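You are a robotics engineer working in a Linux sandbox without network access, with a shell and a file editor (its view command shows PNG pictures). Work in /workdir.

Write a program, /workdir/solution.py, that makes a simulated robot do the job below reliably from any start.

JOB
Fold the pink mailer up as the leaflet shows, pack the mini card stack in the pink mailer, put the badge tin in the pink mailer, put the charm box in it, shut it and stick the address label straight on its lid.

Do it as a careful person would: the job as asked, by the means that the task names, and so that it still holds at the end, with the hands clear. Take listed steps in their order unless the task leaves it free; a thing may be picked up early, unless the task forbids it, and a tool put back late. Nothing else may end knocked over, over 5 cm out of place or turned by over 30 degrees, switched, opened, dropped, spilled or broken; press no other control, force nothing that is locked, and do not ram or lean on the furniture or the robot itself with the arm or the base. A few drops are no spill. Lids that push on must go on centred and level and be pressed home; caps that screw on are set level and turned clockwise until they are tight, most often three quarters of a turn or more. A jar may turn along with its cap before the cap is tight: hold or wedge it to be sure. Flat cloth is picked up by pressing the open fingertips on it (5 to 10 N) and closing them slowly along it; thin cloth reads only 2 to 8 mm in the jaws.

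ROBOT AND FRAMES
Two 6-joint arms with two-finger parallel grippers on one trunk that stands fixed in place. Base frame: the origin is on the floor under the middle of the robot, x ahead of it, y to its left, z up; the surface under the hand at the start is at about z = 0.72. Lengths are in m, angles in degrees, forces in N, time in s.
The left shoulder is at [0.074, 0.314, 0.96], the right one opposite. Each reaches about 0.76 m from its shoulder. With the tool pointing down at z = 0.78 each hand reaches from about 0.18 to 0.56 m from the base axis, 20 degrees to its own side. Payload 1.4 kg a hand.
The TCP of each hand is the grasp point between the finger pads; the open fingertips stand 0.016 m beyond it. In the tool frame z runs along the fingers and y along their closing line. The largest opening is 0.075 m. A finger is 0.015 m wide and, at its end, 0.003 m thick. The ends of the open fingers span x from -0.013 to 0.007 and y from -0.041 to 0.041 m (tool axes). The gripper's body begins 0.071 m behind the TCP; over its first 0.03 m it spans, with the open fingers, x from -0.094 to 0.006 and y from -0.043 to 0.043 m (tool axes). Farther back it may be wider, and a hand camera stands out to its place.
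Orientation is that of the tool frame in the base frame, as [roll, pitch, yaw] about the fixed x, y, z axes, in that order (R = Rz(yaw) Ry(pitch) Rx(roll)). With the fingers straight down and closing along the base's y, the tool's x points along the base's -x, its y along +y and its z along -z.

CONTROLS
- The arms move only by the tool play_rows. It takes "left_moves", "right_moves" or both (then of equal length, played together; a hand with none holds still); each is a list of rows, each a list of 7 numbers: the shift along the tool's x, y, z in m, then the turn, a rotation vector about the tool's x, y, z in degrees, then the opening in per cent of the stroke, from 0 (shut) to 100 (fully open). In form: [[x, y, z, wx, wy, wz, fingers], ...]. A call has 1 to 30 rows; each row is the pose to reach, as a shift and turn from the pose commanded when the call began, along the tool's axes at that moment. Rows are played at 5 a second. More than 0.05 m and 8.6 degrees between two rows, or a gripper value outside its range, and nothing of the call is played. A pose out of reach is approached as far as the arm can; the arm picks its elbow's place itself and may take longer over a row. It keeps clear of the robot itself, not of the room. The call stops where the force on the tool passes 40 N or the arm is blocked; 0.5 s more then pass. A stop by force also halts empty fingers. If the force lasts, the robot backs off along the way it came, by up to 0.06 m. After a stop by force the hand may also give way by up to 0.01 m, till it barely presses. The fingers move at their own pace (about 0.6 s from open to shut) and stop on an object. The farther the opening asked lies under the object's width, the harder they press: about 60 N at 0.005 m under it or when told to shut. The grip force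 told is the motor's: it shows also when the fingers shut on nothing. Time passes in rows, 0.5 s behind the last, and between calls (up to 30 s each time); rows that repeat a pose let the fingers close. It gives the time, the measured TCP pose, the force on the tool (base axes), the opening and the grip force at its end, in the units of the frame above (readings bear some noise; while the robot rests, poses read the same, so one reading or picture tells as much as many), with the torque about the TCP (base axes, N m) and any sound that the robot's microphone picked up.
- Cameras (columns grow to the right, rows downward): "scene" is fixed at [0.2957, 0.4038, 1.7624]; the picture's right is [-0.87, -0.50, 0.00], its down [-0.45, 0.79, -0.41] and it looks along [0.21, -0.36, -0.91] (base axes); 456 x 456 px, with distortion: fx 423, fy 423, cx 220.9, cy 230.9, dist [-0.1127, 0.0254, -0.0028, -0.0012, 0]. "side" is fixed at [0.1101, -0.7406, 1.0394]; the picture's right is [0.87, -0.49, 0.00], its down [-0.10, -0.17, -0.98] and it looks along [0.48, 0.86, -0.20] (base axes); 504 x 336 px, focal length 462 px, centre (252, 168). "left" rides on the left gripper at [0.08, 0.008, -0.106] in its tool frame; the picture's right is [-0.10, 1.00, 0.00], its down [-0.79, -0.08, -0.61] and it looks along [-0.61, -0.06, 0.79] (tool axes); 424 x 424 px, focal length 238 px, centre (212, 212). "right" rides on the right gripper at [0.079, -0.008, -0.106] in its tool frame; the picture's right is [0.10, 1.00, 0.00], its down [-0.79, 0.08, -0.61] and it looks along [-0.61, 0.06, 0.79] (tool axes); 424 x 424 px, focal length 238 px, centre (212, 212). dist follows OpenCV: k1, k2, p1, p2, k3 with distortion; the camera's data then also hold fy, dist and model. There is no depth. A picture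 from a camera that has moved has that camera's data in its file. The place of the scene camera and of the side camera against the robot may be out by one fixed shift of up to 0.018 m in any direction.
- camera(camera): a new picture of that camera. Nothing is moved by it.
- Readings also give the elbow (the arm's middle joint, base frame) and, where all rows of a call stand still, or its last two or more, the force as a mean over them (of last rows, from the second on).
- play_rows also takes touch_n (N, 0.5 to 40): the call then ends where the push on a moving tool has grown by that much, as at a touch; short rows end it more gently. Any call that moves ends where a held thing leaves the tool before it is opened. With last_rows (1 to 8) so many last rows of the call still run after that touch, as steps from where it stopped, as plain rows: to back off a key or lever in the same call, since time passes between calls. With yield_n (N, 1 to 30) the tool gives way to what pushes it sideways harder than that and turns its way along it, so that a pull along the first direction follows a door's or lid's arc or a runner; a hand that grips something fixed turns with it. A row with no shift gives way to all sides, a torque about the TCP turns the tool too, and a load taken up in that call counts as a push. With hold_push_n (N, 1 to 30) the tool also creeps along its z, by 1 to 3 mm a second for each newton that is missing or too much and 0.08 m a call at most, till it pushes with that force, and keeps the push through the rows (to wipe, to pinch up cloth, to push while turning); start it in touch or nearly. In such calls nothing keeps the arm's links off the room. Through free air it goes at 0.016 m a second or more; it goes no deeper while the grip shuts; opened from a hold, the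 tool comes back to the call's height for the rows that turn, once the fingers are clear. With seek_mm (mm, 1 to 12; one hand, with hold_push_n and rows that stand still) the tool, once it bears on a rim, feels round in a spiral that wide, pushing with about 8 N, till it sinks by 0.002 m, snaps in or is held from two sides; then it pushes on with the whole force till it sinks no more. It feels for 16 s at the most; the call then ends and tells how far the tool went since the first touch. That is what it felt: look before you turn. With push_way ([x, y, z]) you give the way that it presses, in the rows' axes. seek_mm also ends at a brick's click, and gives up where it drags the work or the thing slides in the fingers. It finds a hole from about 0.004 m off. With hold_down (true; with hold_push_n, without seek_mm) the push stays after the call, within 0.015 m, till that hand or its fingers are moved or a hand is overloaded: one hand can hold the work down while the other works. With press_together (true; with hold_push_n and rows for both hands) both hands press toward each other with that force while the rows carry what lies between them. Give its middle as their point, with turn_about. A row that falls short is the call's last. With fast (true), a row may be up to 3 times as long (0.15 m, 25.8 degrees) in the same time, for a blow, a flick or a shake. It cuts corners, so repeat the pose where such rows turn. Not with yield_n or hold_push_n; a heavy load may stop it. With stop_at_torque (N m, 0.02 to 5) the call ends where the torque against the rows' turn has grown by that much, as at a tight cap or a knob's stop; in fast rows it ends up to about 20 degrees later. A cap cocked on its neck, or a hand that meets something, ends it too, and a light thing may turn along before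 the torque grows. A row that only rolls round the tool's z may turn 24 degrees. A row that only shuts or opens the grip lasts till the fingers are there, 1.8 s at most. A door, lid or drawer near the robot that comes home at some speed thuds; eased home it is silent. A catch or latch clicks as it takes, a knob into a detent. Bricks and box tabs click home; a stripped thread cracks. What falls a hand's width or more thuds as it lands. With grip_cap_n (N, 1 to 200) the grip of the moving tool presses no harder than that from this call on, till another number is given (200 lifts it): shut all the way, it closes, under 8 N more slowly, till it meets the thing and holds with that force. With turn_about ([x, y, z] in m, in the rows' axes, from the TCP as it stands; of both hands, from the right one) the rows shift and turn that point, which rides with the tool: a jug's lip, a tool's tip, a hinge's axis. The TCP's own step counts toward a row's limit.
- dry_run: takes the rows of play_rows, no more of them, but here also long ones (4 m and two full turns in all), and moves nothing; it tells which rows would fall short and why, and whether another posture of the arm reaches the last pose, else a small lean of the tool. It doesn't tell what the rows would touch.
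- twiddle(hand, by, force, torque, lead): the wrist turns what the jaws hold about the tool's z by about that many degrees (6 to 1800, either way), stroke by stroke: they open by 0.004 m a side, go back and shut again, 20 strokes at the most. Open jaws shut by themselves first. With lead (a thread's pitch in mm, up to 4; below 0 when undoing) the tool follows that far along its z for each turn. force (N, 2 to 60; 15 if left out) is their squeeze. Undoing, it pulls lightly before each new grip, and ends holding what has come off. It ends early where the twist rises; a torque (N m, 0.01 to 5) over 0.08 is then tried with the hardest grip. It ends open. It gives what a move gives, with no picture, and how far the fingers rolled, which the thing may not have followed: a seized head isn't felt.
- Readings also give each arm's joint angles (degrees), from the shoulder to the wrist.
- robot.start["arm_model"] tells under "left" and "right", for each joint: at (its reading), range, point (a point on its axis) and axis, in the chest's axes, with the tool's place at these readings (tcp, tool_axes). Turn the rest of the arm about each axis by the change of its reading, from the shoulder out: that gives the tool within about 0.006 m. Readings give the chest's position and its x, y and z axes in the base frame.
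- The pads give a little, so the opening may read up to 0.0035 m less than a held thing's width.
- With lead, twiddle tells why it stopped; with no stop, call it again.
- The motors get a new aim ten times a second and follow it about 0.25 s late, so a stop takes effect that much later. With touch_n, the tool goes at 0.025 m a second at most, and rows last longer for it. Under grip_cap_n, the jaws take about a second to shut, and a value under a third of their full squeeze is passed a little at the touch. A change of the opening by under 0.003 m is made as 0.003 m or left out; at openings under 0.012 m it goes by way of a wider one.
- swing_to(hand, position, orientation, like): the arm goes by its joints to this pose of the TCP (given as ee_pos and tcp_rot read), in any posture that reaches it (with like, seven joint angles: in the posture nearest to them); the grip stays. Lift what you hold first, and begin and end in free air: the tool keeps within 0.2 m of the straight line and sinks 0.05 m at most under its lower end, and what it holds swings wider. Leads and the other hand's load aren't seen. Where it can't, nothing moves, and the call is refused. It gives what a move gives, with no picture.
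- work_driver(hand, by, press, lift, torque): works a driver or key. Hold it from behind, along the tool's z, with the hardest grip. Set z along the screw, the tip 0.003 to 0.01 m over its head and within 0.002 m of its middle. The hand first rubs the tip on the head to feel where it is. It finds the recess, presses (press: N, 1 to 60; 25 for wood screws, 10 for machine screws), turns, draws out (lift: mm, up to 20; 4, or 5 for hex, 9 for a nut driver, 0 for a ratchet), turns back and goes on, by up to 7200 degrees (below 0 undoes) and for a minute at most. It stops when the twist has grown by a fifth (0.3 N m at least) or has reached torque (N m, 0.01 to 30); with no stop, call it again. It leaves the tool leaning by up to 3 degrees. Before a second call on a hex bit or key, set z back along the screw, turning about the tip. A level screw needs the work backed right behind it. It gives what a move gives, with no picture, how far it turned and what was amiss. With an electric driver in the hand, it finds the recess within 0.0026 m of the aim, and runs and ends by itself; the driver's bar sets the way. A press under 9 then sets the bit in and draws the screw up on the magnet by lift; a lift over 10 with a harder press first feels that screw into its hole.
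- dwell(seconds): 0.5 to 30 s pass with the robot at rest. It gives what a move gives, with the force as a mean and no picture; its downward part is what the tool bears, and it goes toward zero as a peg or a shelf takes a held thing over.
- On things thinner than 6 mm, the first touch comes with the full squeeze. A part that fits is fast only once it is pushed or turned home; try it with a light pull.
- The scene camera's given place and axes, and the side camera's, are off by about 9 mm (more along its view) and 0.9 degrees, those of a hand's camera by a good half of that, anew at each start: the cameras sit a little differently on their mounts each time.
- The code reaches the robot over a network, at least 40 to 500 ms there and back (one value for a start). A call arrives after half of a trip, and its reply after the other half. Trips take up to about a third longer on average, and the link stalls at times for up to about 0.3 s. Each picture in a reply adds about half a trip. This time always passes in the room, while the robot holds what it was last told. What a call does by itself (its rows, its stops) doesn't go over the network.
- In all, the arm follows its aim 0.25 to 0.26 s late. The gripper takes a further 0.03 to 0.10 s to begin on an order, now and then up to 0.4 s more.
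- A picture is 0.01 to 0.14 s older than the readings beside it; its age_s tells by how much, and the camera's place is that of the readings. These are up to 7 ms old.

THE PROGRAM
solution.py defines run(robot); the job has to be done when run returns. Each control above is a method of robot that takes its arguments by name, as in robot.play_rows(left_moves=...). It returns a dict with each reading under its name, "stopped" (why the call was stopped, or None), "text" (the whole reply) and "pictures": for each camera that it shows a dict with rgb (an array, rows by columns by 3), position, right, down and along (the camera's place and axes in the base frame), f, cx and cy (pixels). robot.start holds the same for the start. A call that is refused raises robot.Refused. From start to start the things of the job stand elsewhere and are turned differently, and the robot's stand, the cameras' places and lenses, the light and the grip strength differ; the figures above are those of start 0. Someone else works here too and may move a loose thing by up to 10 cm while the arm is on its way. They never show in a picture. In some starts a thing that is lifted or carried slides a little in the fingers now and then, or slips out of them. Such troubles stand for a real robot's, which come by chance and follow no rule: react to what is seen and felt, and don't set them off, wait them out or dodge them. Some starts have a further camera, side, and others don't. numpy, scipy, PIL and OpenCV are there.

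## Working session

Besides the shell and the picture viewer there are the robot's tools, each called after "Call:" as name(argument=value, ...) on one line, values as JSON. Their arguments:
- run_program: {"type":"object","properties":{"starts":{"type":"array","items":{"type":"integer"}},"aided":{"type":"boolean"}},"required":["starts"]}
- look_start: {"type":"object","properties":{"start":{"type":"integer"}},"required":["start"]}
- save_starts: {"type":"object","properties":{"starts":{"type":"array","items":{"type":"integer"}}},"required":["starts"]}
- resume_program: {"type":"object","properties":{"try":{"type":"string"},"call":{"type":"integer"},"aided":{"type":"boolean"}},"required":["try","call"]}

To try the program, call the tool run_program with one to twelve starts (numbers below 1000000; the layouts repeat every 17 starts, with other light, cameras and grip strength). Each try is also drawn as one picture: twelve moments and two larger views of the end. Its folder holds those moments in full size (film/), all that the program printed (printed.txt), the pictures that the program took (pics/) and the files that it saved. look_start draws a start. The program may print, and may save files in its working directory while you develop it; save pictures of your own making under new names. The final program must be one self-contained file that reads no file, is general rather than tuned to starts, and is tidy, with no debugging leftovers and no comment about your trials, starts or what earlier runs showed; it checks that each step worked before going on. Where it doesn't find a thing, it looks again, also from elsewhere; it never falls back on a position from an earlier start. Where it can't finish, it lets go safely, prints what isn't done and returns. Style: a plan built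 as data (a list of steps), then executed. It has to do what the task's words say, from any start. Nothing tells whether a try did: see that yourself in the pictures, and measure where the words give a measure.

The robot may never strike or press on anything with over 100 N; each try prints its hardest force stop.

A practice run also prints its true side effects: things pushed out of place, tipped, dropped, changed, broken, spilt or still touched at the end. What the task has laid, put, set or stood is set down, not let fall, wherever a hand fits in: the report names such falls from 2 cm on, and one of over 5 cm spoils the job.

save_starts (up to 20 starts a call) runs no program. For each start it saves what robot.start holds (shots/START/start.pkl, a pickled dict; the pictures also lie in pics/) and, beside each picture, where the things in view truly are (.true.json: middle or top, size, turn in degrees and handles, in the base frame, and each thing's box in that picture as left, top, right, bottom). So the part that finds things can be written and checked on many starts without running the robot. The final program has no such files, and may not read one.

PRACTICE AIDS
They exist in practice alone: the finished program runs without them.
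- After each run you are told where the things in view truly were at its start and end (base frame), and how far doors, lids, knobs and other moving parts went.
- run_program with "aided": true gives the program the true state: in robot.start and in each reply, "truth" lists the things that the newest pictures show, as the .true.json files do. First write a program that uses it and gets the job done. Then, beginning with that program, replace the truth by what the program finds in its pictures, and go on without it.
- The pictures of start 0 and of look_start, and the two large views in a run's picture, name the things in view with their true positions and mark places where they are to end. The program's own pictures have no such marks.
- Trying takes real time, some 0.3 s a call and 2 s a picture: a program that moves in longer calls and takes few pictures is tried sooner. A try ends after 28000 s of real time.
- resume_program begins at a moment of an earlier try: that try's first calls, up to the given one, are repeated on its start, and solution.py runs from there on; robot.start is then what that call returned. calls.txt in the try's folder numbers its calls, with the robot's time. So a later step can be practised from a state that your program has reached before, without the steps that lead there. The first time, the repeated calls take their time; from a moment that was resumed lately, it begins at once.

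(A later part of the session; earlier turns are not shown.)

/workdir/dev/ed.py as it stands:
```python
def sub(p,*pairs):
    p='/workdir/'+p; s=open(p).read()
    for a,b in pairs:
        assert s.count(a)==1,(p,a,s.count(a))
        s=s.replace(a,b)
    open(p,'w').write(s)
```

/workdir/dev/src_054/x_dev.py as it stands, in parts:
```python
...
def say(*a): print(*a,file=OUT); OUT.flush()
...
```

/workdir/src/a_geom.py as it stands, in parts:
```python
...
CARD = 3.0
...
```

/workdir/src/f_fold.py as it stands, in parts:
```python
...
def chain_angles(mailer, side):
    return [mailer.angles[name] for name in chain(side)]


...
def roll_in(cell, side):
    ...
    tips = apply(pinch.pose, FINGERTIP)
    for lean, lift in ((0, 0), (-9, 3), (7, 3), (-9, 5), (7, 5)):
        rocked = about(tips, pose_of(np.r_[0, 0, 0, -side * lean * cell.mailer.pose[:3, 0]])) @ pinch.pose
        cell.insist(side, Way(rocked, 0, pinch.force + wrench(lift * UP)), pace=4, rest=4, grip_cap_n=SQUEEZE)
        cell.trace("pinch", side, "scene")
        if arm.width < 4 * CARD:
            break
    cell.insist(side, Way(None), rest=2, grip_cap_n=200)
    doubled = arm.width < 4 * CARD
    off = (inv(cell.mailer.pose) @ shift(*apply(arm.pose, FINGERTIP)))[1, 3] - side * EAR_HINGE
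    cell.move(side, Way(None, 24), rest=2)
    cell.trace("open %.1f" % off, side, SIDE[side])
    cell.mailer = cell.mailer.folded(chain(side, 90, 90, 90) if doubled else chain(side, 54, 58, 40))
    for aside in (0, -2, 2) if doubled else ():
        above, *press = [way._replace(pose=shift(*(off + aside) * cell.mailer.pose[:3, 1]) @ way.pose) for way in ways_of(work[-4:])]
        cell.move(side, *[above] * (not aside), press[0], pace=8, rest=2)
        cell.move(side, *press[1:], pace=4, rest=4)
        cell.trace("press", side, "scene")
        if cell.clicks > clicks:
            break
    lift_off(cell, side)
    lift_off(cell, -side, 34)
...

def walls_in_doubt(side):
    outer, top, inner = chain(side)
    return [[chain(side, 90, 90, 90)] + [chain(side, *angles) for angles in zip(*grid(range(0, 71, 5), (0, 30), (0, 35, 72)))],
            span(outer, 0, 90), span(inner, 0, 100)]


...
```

```bash
cd /workdir; cat src/c_cell.py; cat src/k_plan.py src/y1.py
```

```text
# ---------------------------------------------------------------- moving

Stage = namedtuple("Stage", "poses opening mailer touches cost force other", defaults=((), 0.0, FREE, None))
ALONE = ()
ATTITUDES = np.concatenate([attitude(*grid(range(0, 360, 20), np.arange(count) * 360 / count, [lean]))
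                            for lean, count in ((0, 1), (12, 6), (24, 12), (36, 16), (48, 18), (60, 22), (70, 24), (80, 24))])
UP = vec(0, 0, 1)
PARK = {s: shift(270, s * 520, 950) @ attitude(s * 20) for s in SIDE}


def pick(stage, index):
    """A stage reduced to some of its variants."""
    return stage._replace(**{field: np.asarray(getattr(stage, field))[index] for field, depth in (("poses", 2), ("cost", 0), ("force", 1))
                             if np.ndim(getattr(stage, field)) > depth})


def picks(stages, indices):
    return [pick(stage, index) for stage, index in zip(stages, indices)]


def ways_of(stages):
    return [Way(stage.poses, stage.opening, stage.force) for stage in stages]


def placed(attitudes, point, tool_point=FINGERTIP):
    """Tool poses with these attitudes that put a point of the tool at a point of the room."""
    poses = np.array(attitudes)
    poses[..., :3, 3] = point - poses[..., :3, :3] @ tool_point
    return poses


def apart(points, centres, radii):
    """How far each point lies from the nearest of some balls."""
    squares = (points ** 2).sum(-1)[..., None] + (centres ** 2).sum(-1) - 2 * points @ centres.T
    return (np.sqrt(np.abs(squares)) - radii).min(-1)


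class Cell:
    """The robot and what is known of the things round it."""

    def __init__(self, robot):
        self.robot = robot
        self.arms = {side: Arm(side, robot.start) for side in SIDE}
        self.mailer = None
        self.station = None     # the place that suits the present work best
        self.blocks = {}        # what the arms keep clear of
        self.places = {}        # where the other things were last seen
        self.packed = {}        # where the things lie in the mailer, in its frame
        self.carried = None     # the hand that carries a thing, and the stages in which it took it
        self.locked = set()     # the sides whose walls have clicked home
        self.casts = {}         # each camera's colour cast
        self.scene_error = np.zeros(6)
        self.clicks = 0
        self.attempt = 0        # how often the present step has failed
        self.effort = 0.0       # what speaks against the move that was planned last
        self.caution = 0.0      # added to the distance that the arms keep from the robot itself

    def call(self, control, **arguments):
        reply = getattr(self.robot, control)(**arguments)
        if "time_s" in reply:
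            for arm in self.arms.values():
                arm.read(reply)
        self.clicks += "click" in reply.get("text", "")
        return reply

    def wait(self, seconds):
        self.call("dwell", seconds=seconds)

    def anchor(self, side):
        """Make the commanded pose the one where the hand is, after a call that did not run to its end."""
        arm = self.arms[side]
        arm.command, arm.aim, arm.force, arm.drift = arm.reading, arm.joints, FREE, np.zeros(6)
        try:
            self.call("swing_to", hand=arm.name, position=(arm.command[:3, 3] / 1000).tolist(),
                      orientation=Rotation.from_matrix(arm.command[:3, :3]).as_euler("xyz", degrees=True).tolist())
        except self.robot.Refused:
            pass

    def play(self, tracks, **options):
        """Play, for one hand or both, lists of (joint angles, opening, force)."""
        count = max(map(len, tracks.values()))
        limit = vec(49, 8.4) * (3 if options.get("fast") else 1)
        last = {side: self.arms[side].command for side in tracks}
        rows = []
        for i in range(count):
            steps, grips = {}, {}
            for side, track in tracks.items():
                joints, grips[side], force = track[min(i, len(track) - 1)]
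                steps[side] = six_of(inv(last[side]) @ self.arms[side].compensated(joints, force))
            parts = int(max(np.linalg.norm(s.reshape(2, 3), axis=1) @ np.diag(1 / limit) @ e for s in steps.values() for e in np.eye(2))) + 1
            rows += [{side: (last[side] @ pose_of(steps[side] * (k + 1) / parts), grips[side]) for side in tracks} for k in range(parts)]
            last = {side: pose for side, (pose, _) in rows[-1].items()}
        for chunk in (rows[i:i + 30] for i in range(0, len(rows), 30)):
            moves = {}
            for side in tracks:
                arm = self.arms[side]
                moves[arm.name + "_moves"] = [[*(six_of(inv(arm.command) @ row[side][0]) / (1000, 1000, 1000, 1, 1, 1)).tolist(),
                                               float(row[side][1] * 100 / OPEN)] for row in chunk]
            reply = self.call("play_rows", **moves, **options)
            for side, (pose, grip) in chunk[-1].items():
                self.arms[side].command, self.arms[side].grip = pose, grip
            if reply["stopped"] or any("out of reach" in key for key in reply):
                for side in SIDE if reply["stopped"] else tracks:
                    self.anchor(side)
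                if reply["stopped"]:
                    raise (Slipped if "left the tool" in reply["stopped"] else Trouble)(f"a move ended early ({reply['stopped']})")
                self.caution = min(self.caution + 10, 30)
                raise OutOfReach("a move fell short")

    def track(self, side, ways, pace, after=()):
        """Rows along straight lines through the ways, `pace` millimetres apart at most, from here or after other rows."""
        arm = self.arms[side]
        joints, grip, force = after[-1] if after else (arm.aim, arm.grip, arm.force)
        pose, rows = arm.true_links(joints)[-1], []
        for way in ways:
            goal = pose if way.pose is None else way.pose
            step = six_of(shift(*-FINGERTIP) @ inv(pose) @ goal @ shift(*FINGERTIP))
            push = way.force - force
            count = int(max(np.linalg.norm(step[:3]) / pace, np.linalg.norm(step[3:]) / min(0.9 * pace, 24), np.linalg.norm(push[:3]) / 5) + 0.999) or 1
            new_grip = grip if way.grip is None else way.grip
            for share in np.arange(1, count + 1) / count:
                joints, room = arm.solve(pose @ about(FINGERTIP, pose_of(step * share)))
                if room < -3:
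                    raise Trouble(f"the {arm.name} hand cannot reach along its way")
                rows.append((joints, new_grip if new_grip < grip else grip + (new_grip - grip) * share, force + push * share))
            pose, grip, force = goal, new_grip, force + push
        return rows

    def move(self, side, *ways, pace=10, rest=0, **options):
        rows = self.track(side, ways, pace)
        self.play({side: rows + rows[-1:] * rest}, **options)

    def margins(self, side, joints, stage, at_least=-np.inf):
        """By how much the arm keeps the distance that it should from each thing, for one posture or several."""
        arm, other = self.arms[side], self.arms[-side]
        centres, radii = arm.balls(arm.true_links(joints), stage.opening)
        aimed = arm.balls(arm.links(arm.strained(joints, stage.force)), stage.opening)[0]
        gaps = {"table": (centres[..., 2] - TABLE, np.clip(0.2 * (BEHIND_TIP - 30), -6, 12)),
                "beam": (np.minimum(BEAM.distance(centres), BEAM.distance(aimed) - self.caution), 18)}
        gaps.update({name: (block.distance(centres), np.clip(BEHIND_TIP / 2, 8, 22))
                     for name, block in self.blocks.items() if name not in stage.touches})
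        if stage.other is not ALONE:
            theirs, opening, force = stage.other or (other.aim, other.grip, other.force)
            gaps["other arm"] = (np.minimum(apart(centres, *other.balls(other.true_links(theirs), opening)),
                                            apart(aimed, *other.balls(other.links(other.strained(theirs, force)), opening))
                                            - self.caution), np.where(BEHIND_TIP < 200, 16, 26))
        if stage.mailer is not None:
            fingers = BEHIND_TIP < 75
            gap = np.empty(centres.shape[:-1])
            gap[..., fingers] = stage.mailer.distance(centres[..., fingers, :], stage.touches)
            gap[..., ~fingers] = stage.mailer.distance(centres[..., ~fingers, :])
            gaps["mailer"] = (gap + 7 * np.minimum(gap - radii, 0), np.clip(0.25 * (BEHIND_TIP - 14), -3, 14))
        return {name: (gap - radii - np.maximum(wanted, at_least)).min(-1) * (2 if name in ("beam", "other arm") else 1)
                for name, (gap, wanted) in gaps.items()}

    def rate(self, side, stage):
        """Joint angles of a stage's poses, and what speaks against each of them (infinite where it is impossible)."""
        joints, room = self.arms[side].solve(stage.poses)
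        cost = np.where(room > 1, stage.cost + np.maximum(9 - room, 0) ** 2 / 4, np.inf)
        possible = np.flatnonzero(np.isfinite(cost))
        for among in (possible[i:i + 150] for i in range(0, len(possible), 150)):
            some = pick(stage, among)
            short = np.maximum(-np.array(list(self.margins(side, joints[among], some).values())), 0)
            cost[among] += np.where(short.max(0) < 12, (short ** 2).sum(0) / 4, np.inf) + (self.arms[side].lag(joints[among], some.force) / 65) ** 4
        return joints, cost

    def rate_alike(self, side, stages):
        """Like `rate` for the last of some stages, but with the worst cost of the same variant in any of them."""
        solved = [self.arms[side].solve(stage.poses) for stage in stages]
        total = np.where(np.min([room for _, room in solved], axis=0) > 1, 0, np.inf)
        for (before, _), (after, _) in zip(solved, solved[1:]):
            total[np.abs(after - before).max(1) > 100] = np.inf
        for stage in stages:
            among = np.flatnonzero(np.isfinite(total))
            if len(among):
                total[among] = np.maximum(total[among], self.rate(side, pick(stage, among))[1])
        return solved[-1][0], total

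    def choose(self, side, stages):
        """Of several variants of a move, each given as one pose in every stage, the one that keeps clearest."""
        return picks(stages, self.thread(side, stages, len(stages) - 1))

    def thread(self, side, stages, alike=0):
        """Which pose to take from each stage, so that the arm keeps clear and moves least on the way through them.

        The first `alike` stages take the same variant as the one that follows them.
        """
        layers, total, before = [], np.zeros(1), None
        for stage in stages[alike:]:
            joints, cost = self.rate_alike(side, stages[:alike + 1]) if before is None else self.rate(side, stage)
            among = np.flatnonzero(np.isfinite(cost))
            if not len(among):
                raise Trouble(f"no clear way for the {SIDE[side]} hand")
            joints = joints[among]
            step = np.zeros((len(among), 1))
            if before is not None:
                step = ((joints ** 2).sum(1)[:, None] + (before ** 2).sum(1) - 2 * joints @ before.T) / 250
            sums = np.where(step < 25, step + step ** 2 / 20, np.inf) + total
            layers.append((among, sums.argmin(1)))
            total, before = sums.min(1) + cost[among], joints
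            if not np.isfinite(total).any():
                raise Trouble(f"no smooth way for the {SIDE[side]} hand")
        index, chosen, self.effort = total.argmin(), [], total.min()
        for among, previous in layers[::-1]:
            chosen.insert(0, among[index])
            index = previous[index]
        return chosen[:1] * alike + chosen

    def follow(self, side, stages, **options):
        self.move(side, *ways_of(stages), **options)

    def insist(self, side, *ways, **options):
        """Go through ways in which the fingers may lose touch with the card; the other hand renews its hold when that stops the robot."""
        holder = self.arms[-side]
        hold = Way(holder.target, holder.grip, holder.force)
        for way in ways:
            for tries_left in (3, 2, 1, 0):
                try:
                    self.move(side, way, **options)
                    break
                except Slipped:
                    if not tries_left:
                        raise
                    self.move(-side, hold, pace=6)

    def route(self, side, goal, opening):
        """Corners of a path, straight in the joints, that keeps clear of everything."""
        arm = self.arms[side]
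        start = arm.aim

        def margins(joints):
            return np.min(list(self.margins(side, joints, Stage(None, opening, self.mailer), 14).values()), axis=0)

        def advance(a, b):
            """The share of the way from a to b that is clear; less room will do near the path's two ends."""
            shares = np.linspace(0, 1, int(np.abs(b - a).max() / 2.5) + 2)
            path = a + np.outer(shares, b - a)
            need = np.min([np.full(len(path), 4.0)] + [m - 2 + 0.4 * np.abs(path - end).max(1) for end, m in ends], axis=0)
            blocked = np.flatnonzero(margins(path) < need)
            return shares[max(blocked[0] - 2, 0)] if len(blocked) else 1.0

        def grow(tree, toward, most):
            branch = min(tree, key=lambda nodes: np.linalg.norm(nodes[-1] - toward))
            step = toward - branch[-1]
            step *= min(1, most / (np.linalg.norm(step) + 1e-6))
            share = advance(branch[-1], branch[-1] + step)
            if share:
                tree.append(branch + [branch[-1] + share * step])
            return share

        ends = list(zip((start, goal), margins(np.array([start, goal]))))
        trees, random = ([[start]], [[goal]]), np.random.default_rng(0)
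        anchors = np.array([start, goal, (start + goal) / 2, arm.solve(PARK[side])[0]])
        joined = grow(trees[0], goal, np.inf) == 1
        for i in range(1500):
            if joined:
                break
            sample = anchors[random.integers(4)] + random.normal(size=6) * random.uniform(5, 35) + vec(0, -12, 0, 0, 0, 0)
            if grow(trees[i % 2], np.clip(sample, JOINT_RANGE[0] + (5, 5, 10, 5, 15, 5), JOINT_RANGE[1] - (5, 5, 5, 5, 15, 5)), 40):
                joined = grow(trees[1 - i % 2], trees[i % 2][-1][-1], np.inf) == 1
        if not joined:
            raise Trouble(f"no free path for the {arm.name} hand")
        nodes = trees[0][-1] + trees[1][-1][-2::-1]
        corners = [nodes.pop(0)]
        while nodes:
            skipped = next((i for i in range(len(nodes) - 1, 0, -1) if advance(corners[-1], nodes[i]) == 1), 0)
            corners.append(nodes[skipped])
            nodes = nodes[skipped + 1:]
        return corners

    def travel(self, side, pose, grip=None, pace=12, tries=3):
        """Go through free air to a pose."""
        arm = self.arms[side]
        grip = arm.grip if grip is None else grip
        corners = self.route(side, arm.solve(pose)[0], max(grip, arm.grip))
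        rows = []
        for a, b in zip(corners, corners[1:]):
            count = int(np.linalg.norm((b - a) * (1.5, 1.5, 1.5, 1, 1, 0.8)) / pace) + 2
            shares = np.arange(1, count + 1) / count
            rows += [(a + (b - a) * share, grip, FREE) for share in 0.5 * shares + 0.25 * (1 - cos(180 * shares))]
        try:
            self.play({side: rows}, fast=True)
            if np.linalg.norm((arm.reading - arm.command)[:3, 3]) > 35:
                self.anchor(side)
                raise OutOfReach(f"the {arm.name} hand has not arrived")
        except OutOfReach:
            if tries == 1:
                raise
            self.travel(side, pose, grip, pace, tries - 1)

    def park(self, side):
        if np.abs(self.arms[side].target - PARK[side]).max() > 5:
            self.travel(side, PARK[side])
# ---------------------------------------------------------------- the plan

Step = namedtuple("Step", "name action arguments done doubts needs", defaults=((), None, (), ()))
ATTEMPTS = 4
WEIGHTS = (3, 8, 14)


def folded(hinge, least):
    return lambda cell: cell.mailer.angles[hinge] >= least


def folding(name, action, arguments, hinge, least, needs=()):
    """A step that is done when a hinge is folded far enough."""
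    return Step(name, action, arguments, folded(hinge, least), [span(hinge, 0, least + 30)], needs)


def make_plan():
    """The job as a list of steps. After a mishap the steps that one `needs` are checked again, and repeated where they have come undone."""
    loosen_wing = folding("loosen the left wing", pry, ("left lid wing", (LEFT, RIGHT), (-58,), 17, 7, 13), "left lid wing", 14)
    raise_back = folding("raise the back wall", raise_back_wall, (LEFT,), "back wall", 40, [loosen_wing])
    raise_front = folding("raise the front wall", swing_front_wall, (100, 4), "front wall", 38)
    ears = {side: [folding(f"fold the {SIDE[side]} {END[end]} ear in", fold_ear, (side, end), f"{SIDE[side]} {END[end]} ear", 72) for end in END]
            for side in SIDE}
    plan = [Step("find everything", find_everything),
            Step("slide the blank into reach", bring_to, (ASKEW,)),
            folding("loosen the front wall", pry, ("front wall", (RIGHT, LEFT), (-50, -25, 25, 50), 17, 13, 20, 35), "front wall", 14),
            loosen_wing,
            raise_back,
            folding("crease the back wall", carry_over, (BACK, 141, WEIGHTS, 30), "back wall", 72, [raise_back]),
            raise_front,
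            folding("crease the front wall", carry_over, (FRONT, 138, (3,), 15), "front wall", 68, [raise_front]),
            *ears[RIGHT],
            Step("turn the mailer square", bring_to, (SQUARE,)),
            *ears[LEFT]]
    for side, name in SIDE.items():
        rise = [folding(f"raise the {name} outer wall", raise_side, (side,), f"{name} outer wall", 25, ears[side])]
        rise += [Step("straighten the back wall", straighten_back, (side,))] * (side == LEFT)
        plan += rise + [Step(f"roll the {name} inner wall in", roll_in, (side,), lambda cell, side=side: side in cell.locked, walls_in_doubt(side), rise)]
    plan += [Step(f"pack the {name}", pack, (name,), lambda cell, name=name: name in cell.packed) for name in ITEMS]
    plan += [folding(f"fold the {name} wing in", fold_wing, (side,), f"{name} lid wing", 85) for side, name in SIDE.items()]
    crease = folding("crease the tuck flap", crease_tuck, (), "tuck flap", 40)
    return plan + [crease,
                   Step("shut the lid", shut_lid, (), folded("lid", 82), [LID_IN_DOUBT], [crease]),
                   Step("lay the label on the lid", lay_label),
                   Step("press the label on", press_label)]


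def put_back(cell):
    """Set a thing that a hand still carries down where it took it."""
    side, (above, taken, *lifted) = cell.carried
    cell.carried = None
    cell.travel(side, lifted[-1].poses, pace=8)
    cell.move(side, *[Way(stage.poses) for stage in lifted[-2::-1] + [taken]], pace=5)
    cell.move(side, Way(None, above.opening), rest=2, grip_cap_n=200)
    cell.follow(side, [above])


def let_go(cell):
    """Free both hands without dropping anything, and take them out of the way."""
    carrier = cell.carried and cell.carried[0]
    for side, arm in sorted(cell.arms.items(), key=lambda pair: -pair[1].target[2, 3]):
        at_mailer = side != carrier and cell.mailer and cell.mailer.distance(apply(arm.pose, FINGERTIP)) < 30
        if at_mailer or arm.target[2, 3] < TABLE + 60:
            with suppress(Trouble):
                lift_off(cell, side, side != carrier and arm.width > 1 and min(arm.width + 22, OPEN), 70)
    if carrier:
        with suppress(Trouble):
            put_back(cell)
    for side in (*SIDE, *SIDE):
        cell.arms[side].burden = EMPTY
        with suppress(Trouble):
            cell.park(side)


def take_stock(cell, step):
    """After a mishap, see how things stand."""
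    if step.action is find_everything:
        return
    doubts = [paths for each in (*step.needs, step) for paths in each.doubts]
    with suppress(Trouble):
        look(cell, None, step.doubts, 30.0)
    with suppress(Trouble):
        review(cell, LEFT if cell.mailer.pose[1, 3] > 0 else RIGHT, *doubts)
    if step.action is pack:
        with suppress(Trouble):
            for side in SIDE:
                cell.park(side)
            find_item(cell, *step.arguments)


def perform(cell, step):
    step.action(cell, *step.arguments)
    if step.done and not step.done(cell):
        raise Trouble("it has not come out as it should")


def execute(cell, plan):
    """Work through a plan; gives the steps that could not be done."""
    todo, mishaps = list(plan), Counter()
    while todo:
        step = todo[0]
        try:
            perform(cell, step)
            todo.pop(0)
        except (Trouble, cell.robot.Refused) as trouble:
            print(f"Trouble as I tried to {step.name}: {trouble}")
            mishaps[step.name] += 1
            let_go(cell)
            if mishaps[step.name] == ATTEMPTS:
                break
            take_stock(cell, step)
            todo[:1] = [] if step.done and step.done(cell) else [need for need in step.needs if not (need.done and need.done(cell))] + [step]
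    return todo


def run(robot):
    cell = Cell(robot)
    undone = execute(cell, make_plan())
    let_go(cell)
    print("Not done: " + ", ".join(dict.fromkeys(step.name for step in undone)) if undone else "The mailer is packed, shut and labelled.")
def variant(c):
    global FLATTEN,WEIGHTS
    WEIGHTS=((3,8,14),(4,11,18))[START%2]
    FLATTEN=(20,30,38)[START%3]
```

```bash
cd /workdir; cat src/x_dev.py; cat dev/r2.py; sed -n 140,200p dev/sim.py
```

```text
# ---- development only
import os, pickle, sys, time
np.set_printoptions(precision=1, suppress=True, linewidth=200)
OUT=open('out.txt','w')
def say(*a): print(*a,file=OUT); OUT.flush()
START=int(os.getcwd().split('start')[-1]) if 'start' in os.getcwd() else 0
CAL={6:{LEFT:[.2,.3,.3,2.9,-.1,1.8,17.6,2.9,-5,-.3,-.9,-.1],RIGHT:[-.9,.2,0,.9,-2,-2.8,3.9,2.9,-3.4,.1,-.8,-.2]}}
short=lambda n:''.join(w[0] for w in n.split())
LONG={short(n):n for n in PANELS}
def ang(**a): return {LONG[k]:v for k,v in a.items()}
KEEP=None
class Dev(Cell):
    told=0; n=0; t=0; G=np.eye(4); step=None
    def __init__(s,robot):
        s.mock=type(robot).__name__=='Sim'; s.truth={}
        if s.mock: globals().update(JOINT_SAG=np.zeros(6),JOINT_PLAY=np.zeros(6))
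        if robot.start['time_s']>1 and not s.mock:
            import glob
            for f in sorted(glob.glob(f'/workdir/runs/*_start{START}/ck_*.pkl'),reverse=True):
                d=pickle.load(open(f,'rb'))
                if abs(d['t']-robot.start['time_s'])<.01: break
            else: raise SystemExit('no checkpoint')
            blank=pickle.load(open(f'/workdir/shots/{START%17}/start.pkl','rb')); Cell.__init__(s,type('R',(),{'start':blank})); s.robot=robot
            arms=d.pop('arms'); m=d.pop('mailer'); s.blocks={k:Block(*v) for k,v in d.pop('blocks').items()}; s.__dict__.update(d); s.mailer=Mailer(*m); say('resumed',f,s.step)
            for k in SIDE: s.arms[k].__dict__.update(arms[k])
        else: Cell.__init__(s,robot)
        s.note(robot.start)
    def checkpoint(s,step):
        s.step=step
        if s.mock: return
        s.wait(.5); d={k:v for k,v in s.__dict__.items() if k not in('robot',)}
        d.update(arms={k:a.__dict__ for k,a in s.arms.items()},mailer=(s.mailer.pose,s.mailer.angles),blocks={k:(b.pose,b.size) for k,b in s.blocks.items()})
        pickle.dump(d,open(f'ck_{s.n:04d}.pkl','wb')); say(f'CHECKPOINT #{s.n} t{s.t:.0f} {step}')
    def looked(s,p,m,a,doubts):
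        t=s.true_mailer(); d=six_of(inv(t.pose)@m.pose)
        say(f'   look #{s.n} {len(a)} {a.mean() if len(a) else 0:.2f} d{d} moved{six_of(inv(s.mailer.pose)@m.pose)[[0,1,5]]} ±{doubts["pose"]:.1f} '+' '.join(f"{short(n)}={m.angles[n]:.0f}±{v:.0f}({t.angles[n]:.0f})" for n,v in doubts.items() if n!='pose' and(v>1.5 or abs(m.angles[n]-t.angles[n])>2 or abs(m.angles[n]-s.mailer.angles[n])>2)))
        im=p.rgb.copy(); im[p.hidden>0]=im[p.hidden>0]*.8+(0,0,30); im=cv2.resize(im.astype('uint8'),None,fx=1.5,fy=1.5,interpolation=cv2.INTER_CUBIC)[...,::-1].copy()
        e=visible_edges(p,m); o,c=edge_offsets(p,e,3)
        for q,oo,cc in zip(e.pixels,o,c): cv2.circle(im,tuple(int(v) for v in ((q+.5)*1.5-.5)*8),9,(0,160,0) if cc>.4 and abs(oo)<1.5 else (0,255,255) if cc>.4 else (0,0,255),-1,cv2.LINE_AA,3)
        cv2.imwrite(f'look_{s.n:04d}.jpg',im); pickle.dump(dict(rgb=p.rgb.astype('uint8'),hidden=np.packbits(p.hidden>0),pose=p.pose,focal=p.focal,centre=p.centre,distortion=p.distortion,guess=(s.mailer.pose,s.mailer.angles),found=(m.pose,m.angles),true=(t.pose,t.angles)),open(f'look_{s.n:04d}.pkl','wb'))
    def note(s,r):
        s.fresh=set()
        for t in r.get('truth') or []: n=t['name'].replace('pink mailer ',''); s.truth[n]=t; s.fresh.add(n)
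        s.t=r.get('time_s',s.t)
    def call(s,c,**k):
        r=Cell.call(s,c,**k); s.n+=1; s.note(r)
        if TEXT: say('TEXT',s.n,[k for k in r if not k.startswith(('left_','right_'))],[l for l in r['text'].split('\n') if not l.startswith(('left_','right_','chest','time_s'))])
        if r.get('sound'): say('   SOUND #%d'%s.n,r['sound'])
        if r.get('stopped') or any('out of reach' in k for k in r): say('   STOP #%d'%s.n,r.get('stopped'),[r[k] for k in r if 'out of reach' in k])
        return r
    def true_mailer(s):
        m=s.truth['pink mailer']; return Mailer(s.G@flat_pose(1000*m['centre'][0],1000*m['centre'][1],m['yaw']+90),{n:t['now'] for n,t in s.truth.items() if n in PANELS})
    def cheat(s,*cams):
        for c in cams: s.call('camera',camera=c)
        s.mailer=s.true_mailer()
    def show(s,tag,side=None,cam=None,pt=FINGERTIP):
        if cam: s.call('camera',camera=cam)
        m=s.truth['pink mailer']; o=f'#{s.n} t{s.t:.0f} {tag}'
        if side:
            a=s.arms[side]; B=inv(s.mailer.pose); o+=f' tip{apply(B@a.pose,pt)} err{apply(B@a.pose,pt)-apply(B@a.target,pt)} F{B[:3,:3]@a.load} w{a.width:.1f} lag {np.linalg.norm(six_of(inv(a.reading)@a.command).reshape(2,3),axis=1).round()}'
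        say(o,'|',np.array(m['centre'])*1000,round(m['yaw']+90,1),m['tilt'],' '.join(f"{short(n)}{'' if n in s.fresh else '~'}={t['now']:.{0 if abs(t['now'])>9 else 1}f}" for n,t in s.truth.items() if 'now' in t and abs(t['now'])>.45))
    def thread(s,side,stages,alike=0): return s.planned(Cell.thread,side,stages,alike)
    def route(s,side,goal,opening):
        t=time.time(); r=Cell.route(s,side,goal,opening)
        if VERBOSE and time.time()-t>1.5: say(f'   route {SIDE[side]} {time.time()-t:.1f}s',len(r))
        return r
    def planned(s,f,side,stages,*a):
        t=time.time()
        try: r=f(s,side,stages,*a)
        except Trouble:
            say('   NO WAY',SIDE[side],np.r_[s.mailer.pose[:2,3],heading_of(s.mailer.pose)].round())
            for j,st in enumerate(stages if VERBOSE>1 and not s.told else []):
                s.told=1
                q,room=s.arms[side].solve(st.poses); k=(room>1)&np.isfinite(st.cost)
                if not k.any(): say('    ',j,'unreachable',room.max().round(1)); continue
                M=s.margins(side,q[k],pick(st,k)); w=np.min(list(M.values()),0); i=w.argmax(); say('    ',j,'reach',k.sum(),'free',(w>-12).sum(),{n:round(v[i]) for n,v in M.items() if v[i]<0})
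            raise
        if VERBOSE:
            w={}; rooms=[]; A=[]
            for j,st in enumerate(picks(stages,r)):
                q,room=s.arms[side].solve(st.poses); rooms.append(room)
                for n,v in s.margins(side,q,st).items():
                    if v<w.get(n,(-1,))[0]: w[n]=(round(float(v)),j)
                R=(inv(flat_pose(0,0,heading_of(s.mailer.pose)))@st.poses)[:3,:3] if s.mailer else st.poses; tw,ln=atan(R[1,2],R[0,2]),np.degrees(np.arccos(np.clip(-R[2,2],-1,1))); U=inv(attitude(0,tw,ln))[:3,:3]@R
                a=f'{wrap(-atan(U[1,0],U[0,0])):.0f}/{tw:.0f}/{ln:.0f}'
                if VERBOSE>2: say('     ',j,q.round(0),room.round(0),a)
                if not A or A[-1]!=a: A.append(a)
            say(f'   {f.__name__} {SIDE[side]} {time.time()-t:.1f}s room {min(rooms):.0f} effort {s.effort:.0f}',w,' '.join(A if VERBOSE>1 else A[:1]+A[1:][-1:]))
        return r
    def observe(s,tag='',*a,**k):
        if not s.mock: s.call('camera',camera='scene')
        guess=s.mailer; true=s.true_mailer()
        s.mailer=Mailer(true.pose,{**(guess.angles if guess else {}),**{n:a for n,a in true.angles.items() if n in s.fresh}}); s.show(tag)
    def trace(s,tag,side=None,cam=None,pt=FINGERTIP):
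        if VERBOSE: s.show(tag,side,None if s.mock else cam,pt)
real_look=look
def look(c,side=None,choices=(),moved=14.0):
    if c.mock and not CALIBRATE: c.cheat(); return None
    try: d=real_look(c,side,choices,moved)
    except Trouble:
        if not RESCUE: raise
        say('   LOOK FAILED'); d=photograph(c,side)
    if RESCUE:
        t=c.true_mailer(); e=six_of(inv(t.pose)@c.mailer.pose); bad={n:a for n,a in t.angles.items() if n in c.fresh and abs(a-c.mailer.angles[n])>8}
        if bad: say('   RESCUE',{short(n):(round(c.mailer.angles[n]),a) for n,a in bad.items()}); c.mailer=c.mailer.folded(bad)
        if np.abs(e).max()>7: say('   RESCUE',e); c.mailer=c.mailer.folded({},t.pose)
    return d
real_locate=locate
def locate(p,thing,near,ranges):
    c=CELL
    if not c.mock: return real_locate(p,thing,near,ranges)
    name=[n for n in THINGS if THINGS[n] is thing][0]; t=c.truth[name]; p.rating=1; h=heading_of(near)
    return flat_pose(1000*t['centre'][0],1000*t['centre'][1],h+wrap(t['yaw']+90*(name==LABEL)-h,180)*(ranges[2]>0),near[2,3])
def found(s,p,name,pose):
    t=s.truth.get(name); say(f'   found #{s.n}',name,round(p.rating,2),pose is not None and t and np.r_[(inv(s.G)@pose)[:2,3]-1000*np.array(t['centre'][:2]),wrap(heading_of(inv(s.G)@pose)-t['yaw']-90*(name=='address label'),180)])
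def things(s):
    B=inv(s.true_mailer().pose)@s.G
    say('   things',*[f"{short(n)}{apply(B,1000*np.array(t['centre'])).round()} {wrap(t['yaw']+heading_of(B),180):.0f}/{t['tilt']:.0f}" for n,t in s.truth.items() if n in ITEMS+(LABEL,)])
Dev.found=found; Dev.things=things
real_find=find_everything
def find_everything(s):
    if s.mock and not CALIBRATE:
        s.cheat()
        for k in SIDE: s.park(k)
        for n,(P,) in pickle.load(open('/workdir/dev/places.pkl','rb'))[s.robot.layout].items(): note_place(s,n,P)
        s.robot.set(**SET); s.wait(.5); s.cheat(); s.station=SQUARE if FROM>11 else ASKEW; return
    real_find(s); s.G=s.mailer.pose@inv(s.true_mailer().pose)
    for n in THINGS:
        t=s.truth.get(n); P=s.places.get(n)
        if t: say('   ',n,np.r_[(inv(s.G)@P)[:2,3]-1000*np.array(t['centre'][:2]),wrap(heading_of(P)-t['yaw']-90*(n=='address label'),180)])
    say('G',six_of(inv(s.true_mailer().pose)@s.G@s.true_mailer().pose))
real_perform=perform
def perform(c,step):
    say('>>',step.name); t=time.time()
    try: real_perform(c,step)
    except (Trouble,c.robot.Refused) as e: say('   TROUBLE',e); c.show('then'); raise
    c.show('done'); step.action in (pack,lay_label,press_label,shut_lid) and c.things(); c.checkpoint(step.name)
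TRIES=3; RESCUE=1; VERBOSE=1; TEXT=0; CALIBRATE=0; FROM=1; TO=99; SET={}
def run(robot):
    import traceback
    global CELL,ATTEMPTS
    CELL=c=Dev(robot); ATTEMPTS=TRIES
    try:
        variant(c); plan=make_plan(); names=[s.name for s in plan]
        undone=execute(c,plan[names.index(c.step)+1:TO] if c.step else plan[:1]+plan[FROM:TO])
        let_go(c); c.mock or c.call('camera',camera='scene'); c.show('END'); say('UNDONE',len(undone),undone and undone[0].name)
    except Exception: say(''.join(traceback.format_exc().splitlines(True)[-7:]))
"""r2.py case... ; case = python dict args: mu,peak,my,dy,dz,W,ch,G,hoist"""
import sys,os,io,contextlib,re; sys.path.insert(0,os.path.dirname(os.path.abspath(__file__)))
from multiprocessing import Pool
def one(case):
    k=dict(l=6,mu=.7,mc=.5,peak=0,my=1,dy=0,dz=0,W=(89,92),ch=((42,80),(0,7),(0,7)),G={},hoist=0,side=1,film=0,pose=(.4,-.056,6.6),log=None); k.update(eval('dict(%s)'%case))
    os.environ.update(PEAK=str(k['peak']),MY=str(k['my']))
    from loc2 import Sim,program,np
    s=Sim(k['l'],pose=k['pose'],mu_table=.45,mu_finger=k['mu'],mu_card=k['mc']); G=program('6','x_dev.py'); G.update(k['G']); s.filming=k['film']; s.log=k['log']
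    G['say']=print if k.get('say') else lambda *a: None; c=G['CELL']=G['Dev'](s); G['find_everything'](c); c.station=G['SQUARE']; side=k['side']; p='lr'[side<0]
    ch=((0,7),(0,7),(0,7)) if k['hoist'] else k['ch']
    s.set(fw=(k['W'][0],140),bw=(k['W'][1],140),rfe=88,rbe=88,lfe=88,lbe=88,llw=-3,**dict(zip((p+'ow',p+'wt',p+'iw'),ch))); c.wait(1); c.cheat()
    def look(c,*a,**kw): c.cheat(); c.mailer=c.mailer.folded({},c.mailer.pose@G['shift'](0,side*k['dy'],k['dz'])) if c.arms[-side].force.any() else c.mailer
    G['look']=look; o=[]; S=G['SIDE'][side]
    def trace(tag,*a):
        A=s.ang(); o.append('/'.join('%.0f'%A[S+x] for x in(' outer wall',' wall top',' inner wall'))+('*' if c.clicks else '')+(tag[4:] if tag[:4]=='open' else '')+(' e%.0f'%e if (e:=max(A[S+' front ear'],A[S+' back ear']))>95 else ''))
    c.trace=lambda tag,*a: tag=='roll' and k.get('q',1) and sum(s.ang()[S+x] for x in(' wall top',' inner wall'))<105 or trace(tag); A=s.ang(); o.append('W%.0f,%.0f'%(A['front wall'],A['back wall']))
    try:
        if k['hoist']: G['raise_side'](c,side); o.append('|'); G['straighten_back'](c,side); o.append('W%.0f'%s.ang()['back wall'])
        G['roll_in'](c,side)
    except G['Trouble'] as e: o.append(str(e)[:50])
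    A=s.ang(); t=s.truth()[0]; o.append('W%.0f,%.0f mv%.0f'%(A['front wall'],A['back wall'],1000*np.hypot(t['centre'][0]-k['pose'][0],t['centre'][1]-k['pose'][1])))
    if s.film: s.sheet('/workdir/v/a.png')
    return f'{case:28s} '+' '.join(o)
if __name__=='__main__':
    with Pool(2) as p:
        for r in p.imap(one,sys.argv[1:]): print(r,flush=True)
        for i in range(s.d.ncon):
            mj.mj_contactForce(s.m,s.d,i,F); k=tuple(s.m.geom(g).name for g in s.d.contact.geom[i]); o[k]=o.get(k,0)+F[0]
        return {k:round(v,1) for k,v in o.items() if v>least}
    def wrench(s,h):
        J=s.ch[h].fk(s.q(h),True)[2]; return -np.linalg.lstsq(J.T,s.d.actuator_force[6*H.index(h):][:6],rcond=1e-3)[0]
    def clearance(s):
        M=s.m; G={h:[i for i in range(M.ngeom) if M.geom(i).name.startswith(h) and M.geom_contype[i]==4] for h in H}; best=(1,'','')
        pairs=[(a,b) for a in G['left'] for b in G['right']]+[(a,M.geom('beam').id) for h in H for a in G[h] if 'cap0' not in M.geom(a).name]
        for a,b in pairs:
            if np.linalg.norm(s.d.geom_xpos[a]-s.d.geom_xpos[b])-M.geom_rbound[a]-M.geom_rbound[b]>.06: continue
            d=mj.mj_geomDistance(M,s.d,a,b,.1,None)
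            if 0!=d<best[0]: best=(round(d,3),M.geom(a).name,M.geom(b).name)
        return best
    def truth(s):
        D=s.d; o=[]
        for n,k in[('pink mailer','base')]+[(n,n) for n in s.items]:
            b=D.body(k); R=b.xmat.reshape(3,3); o.append({'name':n,'centre':b.xpos.round(4).tolist(),'yaw':round(np.degrees(np.arctan2(R[1,0],R[0,0]))-(90 if k=='base' else 0),1),'tilt':round(np.degrees(np.arccos(min(1,R[2,2]))),1),'size':s.T0[n]['size']})
        for n,a in s.ang().items():
            b=D.body(n.replace(' ','_')); o.append({'name':'pink mailer '+n,'now':round(a,1),'pivot':b.xpos.round(4).tolist(),'axis':(-b.xmat.reshape(3,3)[:,1]).round(3).tolist(),'centre':b.xipos.round(4).tolist()})
        if 'address label' in s.T0: o.append(s.T0['address label'])
        return o
    def reply(s,stopped=None):
        r={'stopped':stopped,'text':'','time_s':round(s.d.time,1),'pictures':{},'truth':s.truth(),'chest position':s.S0['chest position'],'chest axes':s.S0['chest axes']}
        for k,h in enumerate(H):
            q=s.q(h); p,R=s.ch[h].fk(q); w=s.wrench(h)+s.rng.normal(size=6)*A(.5,.5,.5,.02,.02,.02)
            r.update({h+'_ee_pos':p.round(4).tolist(),h+'_tcp_rot':np.round(rpy_of(R),1).tolist(),h+'_contact_force':w[:3].round(1).tolist(),h+'_wrist_torque':w[3:].round(2).tolist(),h+'_grip_width':round(2*s.d.joint(h+'_f1').qpos[0],4),h+'_finger_force':round(abs(s.d.actuator_force[12+k])/2,1),h+'_joint angles':np.insert(q,2,0).round(1).tolist()})
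        if s.__dict__.pop('sound',None): r['sound']='a click'
        return r
    def done(s,stopped=None):
        s.n+=1; return s.reply(stopped)
    def note(s,*a):
        if s.verbose: print('   [sim #%d]'%(s.n+1),*a)
    def check(s):
        c=s.clearance()
        if c[0]<s.near.get('d',1): s.near={'d':c[0],'who':c[1:],'call':s.n+1}
    def play_rows(s,left_moves=None,right_moves=None,fast=False,grip_cap_n=None,touch_n=None):
        rows={h:np.array(v,float) for h,v in zip(H,(left_moves,right_moves)) if v}; n=len(next(iter(rows.values()))); lim=3 if fast else 1
        for h,v in rows.items():
            w=np.vstack([np.zeros(7),v]); dr=[np.degrees((Rot.from_rotvec(np.radians(a[3:6])).inv()*Rot.from_rotvec(np.radians(b[3:6]))).magnitude()) for a,b in zip(w,w[1:])]
            if len(v)!=n or n>30 or np.linalg.norm(np.diff(w[:,:3],axis=0),axis=1).max()>.05*lim or max(dr)>8.6*lim or v[:,6].min()<0 or v[:,6].max()>100: raise Refused('bad rows')
            if grip_cap_n: s.cap[h]=min(60,grip_cap_n)
        s.step(.2); c0=dict(s.cmd); F0={h:s.wrench(h)[:3] for h in rows}; stopped=None; short=None
        for i in range(n):
            qs={}
            for h,v in rows.items():
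                p=c0[h][0]+c0[h][1]@v[i,:3]; R=c0[h][1]@fromrv(v[i,3:6]); q,e=s.ch[h].ik(p,R,s.aim[h])
                if e>3e-3 and not short: short=f'{h} row {i+1} short {e:.3f} q {q.round(0)}'; s.note(short)
                qs[h]=(s.aim[h],q); s.cmd[h]=(p,R); s.g[h]=v[i,6]
            for a in(.5,1):
                for h,(q0,q1) in qs.items(): s.aim[h]=q0+a*(q1-q0)
                s.step(.1)
                for h in rows:
                    if np.linalg.norm(s.wrench(h)[:3])>40 or touch_n and np.linalg.norm(s.wrench(h)[:3]-F0[h])>touch_n: stopped='force on '+h
                if stopped: break
            s.check()
            if stopped:
                s.note('row',i,{h:s.wrench(h).round(1).tolist() for h in H},s.contacts())
                for h in rows: s.aim[h]=s.q(h); s.cmd[h]=s.ch[h].fk(s.aim[h])
                break
        s.step(.5); r=s.done(stopped)
        if short: r['hand out of reach']=short
```

```bash
cd /workdir; grep -rIl -i -E "click|thud|sound" runs/*/out.txt runs/*/printed.txt runs/*/calls.txt 2>/dev/null | head; grep -rIh -i -E "click|thud|sound" runs/*/out.txt runs/*/printed.txt runs/*/calls.txt 2>/dev/null | cut -c1-250 | head; grep -h "^TEXT" runs/*/out.txt | cut -c1-400 | head -5; head -c 1500 runs/050_start18/calls.txt
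```

```text
TEXT 1 ['stopped', 'text', 'time_s', "left joints allow a turn about the tool's z of", 'chest position', 'chest axes', 'truth', 'pictures'] ["left joints allow a turn about the tool's z of: [100.0, -140.0]"]
TEXT 2 ['stopped', 'text', 'time_s', "right joints allow a turn about the tool's z of", 'chest position', 'chest axes', 'truth', 'pictures'] ["right joints allow a turn about the tool's z of: [140.0, -100.0]"]
TEXT 3 ['stopped', 'text', 'time_s', "left joints allow a turn about the tool's z of", 'chest position', 'chest axes', 'truth', 'pictures'] ["left joints allow a turn about the tool's z of: [180.0, -60.0]"]
TEXT 4 ['stopped', 'text', 'time_s', "left joints allow a turn about the tool's z of", 'chest position', 'chest axes', 'truth', 'pictures'] ["left joints allow a turn about the tool's z of: [180.0, -60.0]"]
TEXT 5 ['stopped', 'text', 'time_s', 'right hand out of reach, approached as far as the arm can', "right joints allow a turn about the tool's z of", 'chest position', 'chest axes', 'truth', 'pictures'] ['right hand out of reach, approached as far as the arm can: row 11 (row 11: the arm would meet the other arm; short by 0.014 m and 2.0 degrees)', "right joints allow a turn about the tool's z of: [
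1 1.5 s play_rows
2 4.6 s play_rows
3 4.9 s camera
4 8.9 s camera
5 9.7 s camera
6 13.9 s play_rows
7 15.2 s dwell
8 16.5 s dwell
9 16.9 s camera
10 20.7 s play_rows
11 22.0 s dwell
12 23.4 s dwell
13 23.6 s camera
14 29.6 s play_rows
15 30.8 s dwell
16 32.1 s dwell
17 32.4 s camera
18 35.8 s play_rows
19 37.1 s dwell
20 38.4 s dwell
21 38.6 s camera
22 42.9 s play_rows
23 44.2 s dwell
24 44.5 s camera
25 49.0 s play_rows
26 50.3 s dwell
27 50.5 s camera
28 55.6 s play_rows
29 56.9 s dwell
30 57.2 s camera
31 62.7 s play_rows
32 66.1 s play_rows
33 67.4 s dwell
34 67.7 s camera
35 72.4 s play_rows
36 73.7 s dwell
37 74.0 s camera
38 80.7 s play_rows
39 82.0 s dwell
40 82.3 s camera
41 87.1 s play_rows
42 88.5 s dwell
43 88.8 s camera
44 93.0 s play_rows
45 94.3 s dwell
46 94.6 s camera
47 98.4 s play_rows
48 99.7 s dwell
49 100.0 s camera
50 105.9 s play_rows
51 107.2 s dwell
52 107.5 s camera
53 112.9 s play_rows
54 113.2 s camera
55 115.5 s play_rows
56 115.8 s camera
57 120.6 s dwell
58 127.2 s play_rows
59 128.5 s dwell
60 128.9 s camera
61 135.9 s play_rows
62 137.2 s dwell
63 137.4 s camera
64 140.9 s play_rows
65 142.2 s dwell
66 142.5 s camera
67 148.0 s play_rows
68 149.5 s dwell
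69 149.8 s camera
70 151.3 s dwell
71 155.2 s play_rows
72 158.8 s play_rows
73 160.2 s play_rows
74 161.4 s dwell
75 161.8 s camera
76 163.6 s play_rows
77 165.5 s play_rows
78 166.5 s play_rows
79 167.5 s play_rows
80 169.2 s play_rows
81 171.4 s play_rows
82 171.7 s camera
83 173.1 s play
```

```bash
cd /workdir/dev; python3 - <<'E'
from ed import sub
sub('dev/sim.py',("if s.__dict__.pop('sound',None): r['sound']='a click'","if s.__dict__.pop('sound',None): r['text']='sound: a click'"))
sub('src/x_dev.py',("        if r.get('sound'): say('   SOUND #%d'%s.n,r['sound'])\n","        odd=[l[:140] for l in r.get('text','').split('\\n') if l and not l.startswith(('left_','right_','chest','time_s','left joints','right joints','stopped','Pictures','truth')) and 'out of reach' not in l]\n        if odd and c!='camera' and (s.odd<6 or any(w in r['text'] for w in('click','thud','sound','crack','hear'))): s.odd+=1; say('   SOUND #%d'%s.n,odd)\n"),("told=0; n=0;","told=0; odd=0; n=0;"))
sub('src/k_plan.py',("lambda cell, side=side: side in cell.locked, walls_in_doubt(side), rise)]","partial(doubled, side), walls_in_doubt(side), rise)]"))
sub('src/f_fold.py',("def walls_in_doubt(side):","def doubled(side, cell):\n    return min(chain_angles(cell.mailer, side)) > 70\n\n\ndef walls_in_doubt(side):"),("    doubled = arm.width < 4 * CARD\n","    pinched = arm.width < 4 * CARD\n"),("90, 90, 90) if doubled else","90, 90, 90) if pinched else"),("(0, -2, 2) if doubled else","(0, -2, 2) if pinched else"))
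E
cat ed.py; head -20 ../src/a_geom.py; grep -n "locked" ../src/*.py
```

```text
def sub(p,*pairs):
    p='/workdir/'+p; s=open(p).read()
    for a,b in pairs:
        assert s.count(a)==1,(p,a,s.count(a))
        s=s.replace(a,b)
    open(p,'w').write(s)
"""Fold the pink mailer, pack it, shut it and label it.

Lengths are in millimetres, angles in degrees, forces in newtons; poses are 4 x 4 matrices.
The mailer's own frame has x toward the lid, y to the left and z up from the table.
"""
from collections import Counter, namedtuple
from contextlib import suppress

import cv2
import numpy as np
from scipy.ndimage import map_coordinates
from scipy.optimize import least_squares
from scipy.spatial.transform import Rotation

TABLE = 720.0
CARD = 3.0
LEFT, RIGHT = 1, -1
FRONT, BACK = -1, 1
SIDE = {LEFT: "left", RIGHT: "right"}
END = {FRONT: "front", BACK: "back"}
../src/b_arm.py:11:MOST_LAG = 85.0     # a little more, and the robot takes the arm for blocked
../src/c_cell.py:50:        self.locked = set()     # the sides whose walls have clicked home
../src/c_cell.py:239:            blocked = np.flatnonzero(margins(path) < need)
../src/c_cell.py:240:            return shares[max(blocked[0] - 2, 0)] if len(blocked) else 1.0
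```

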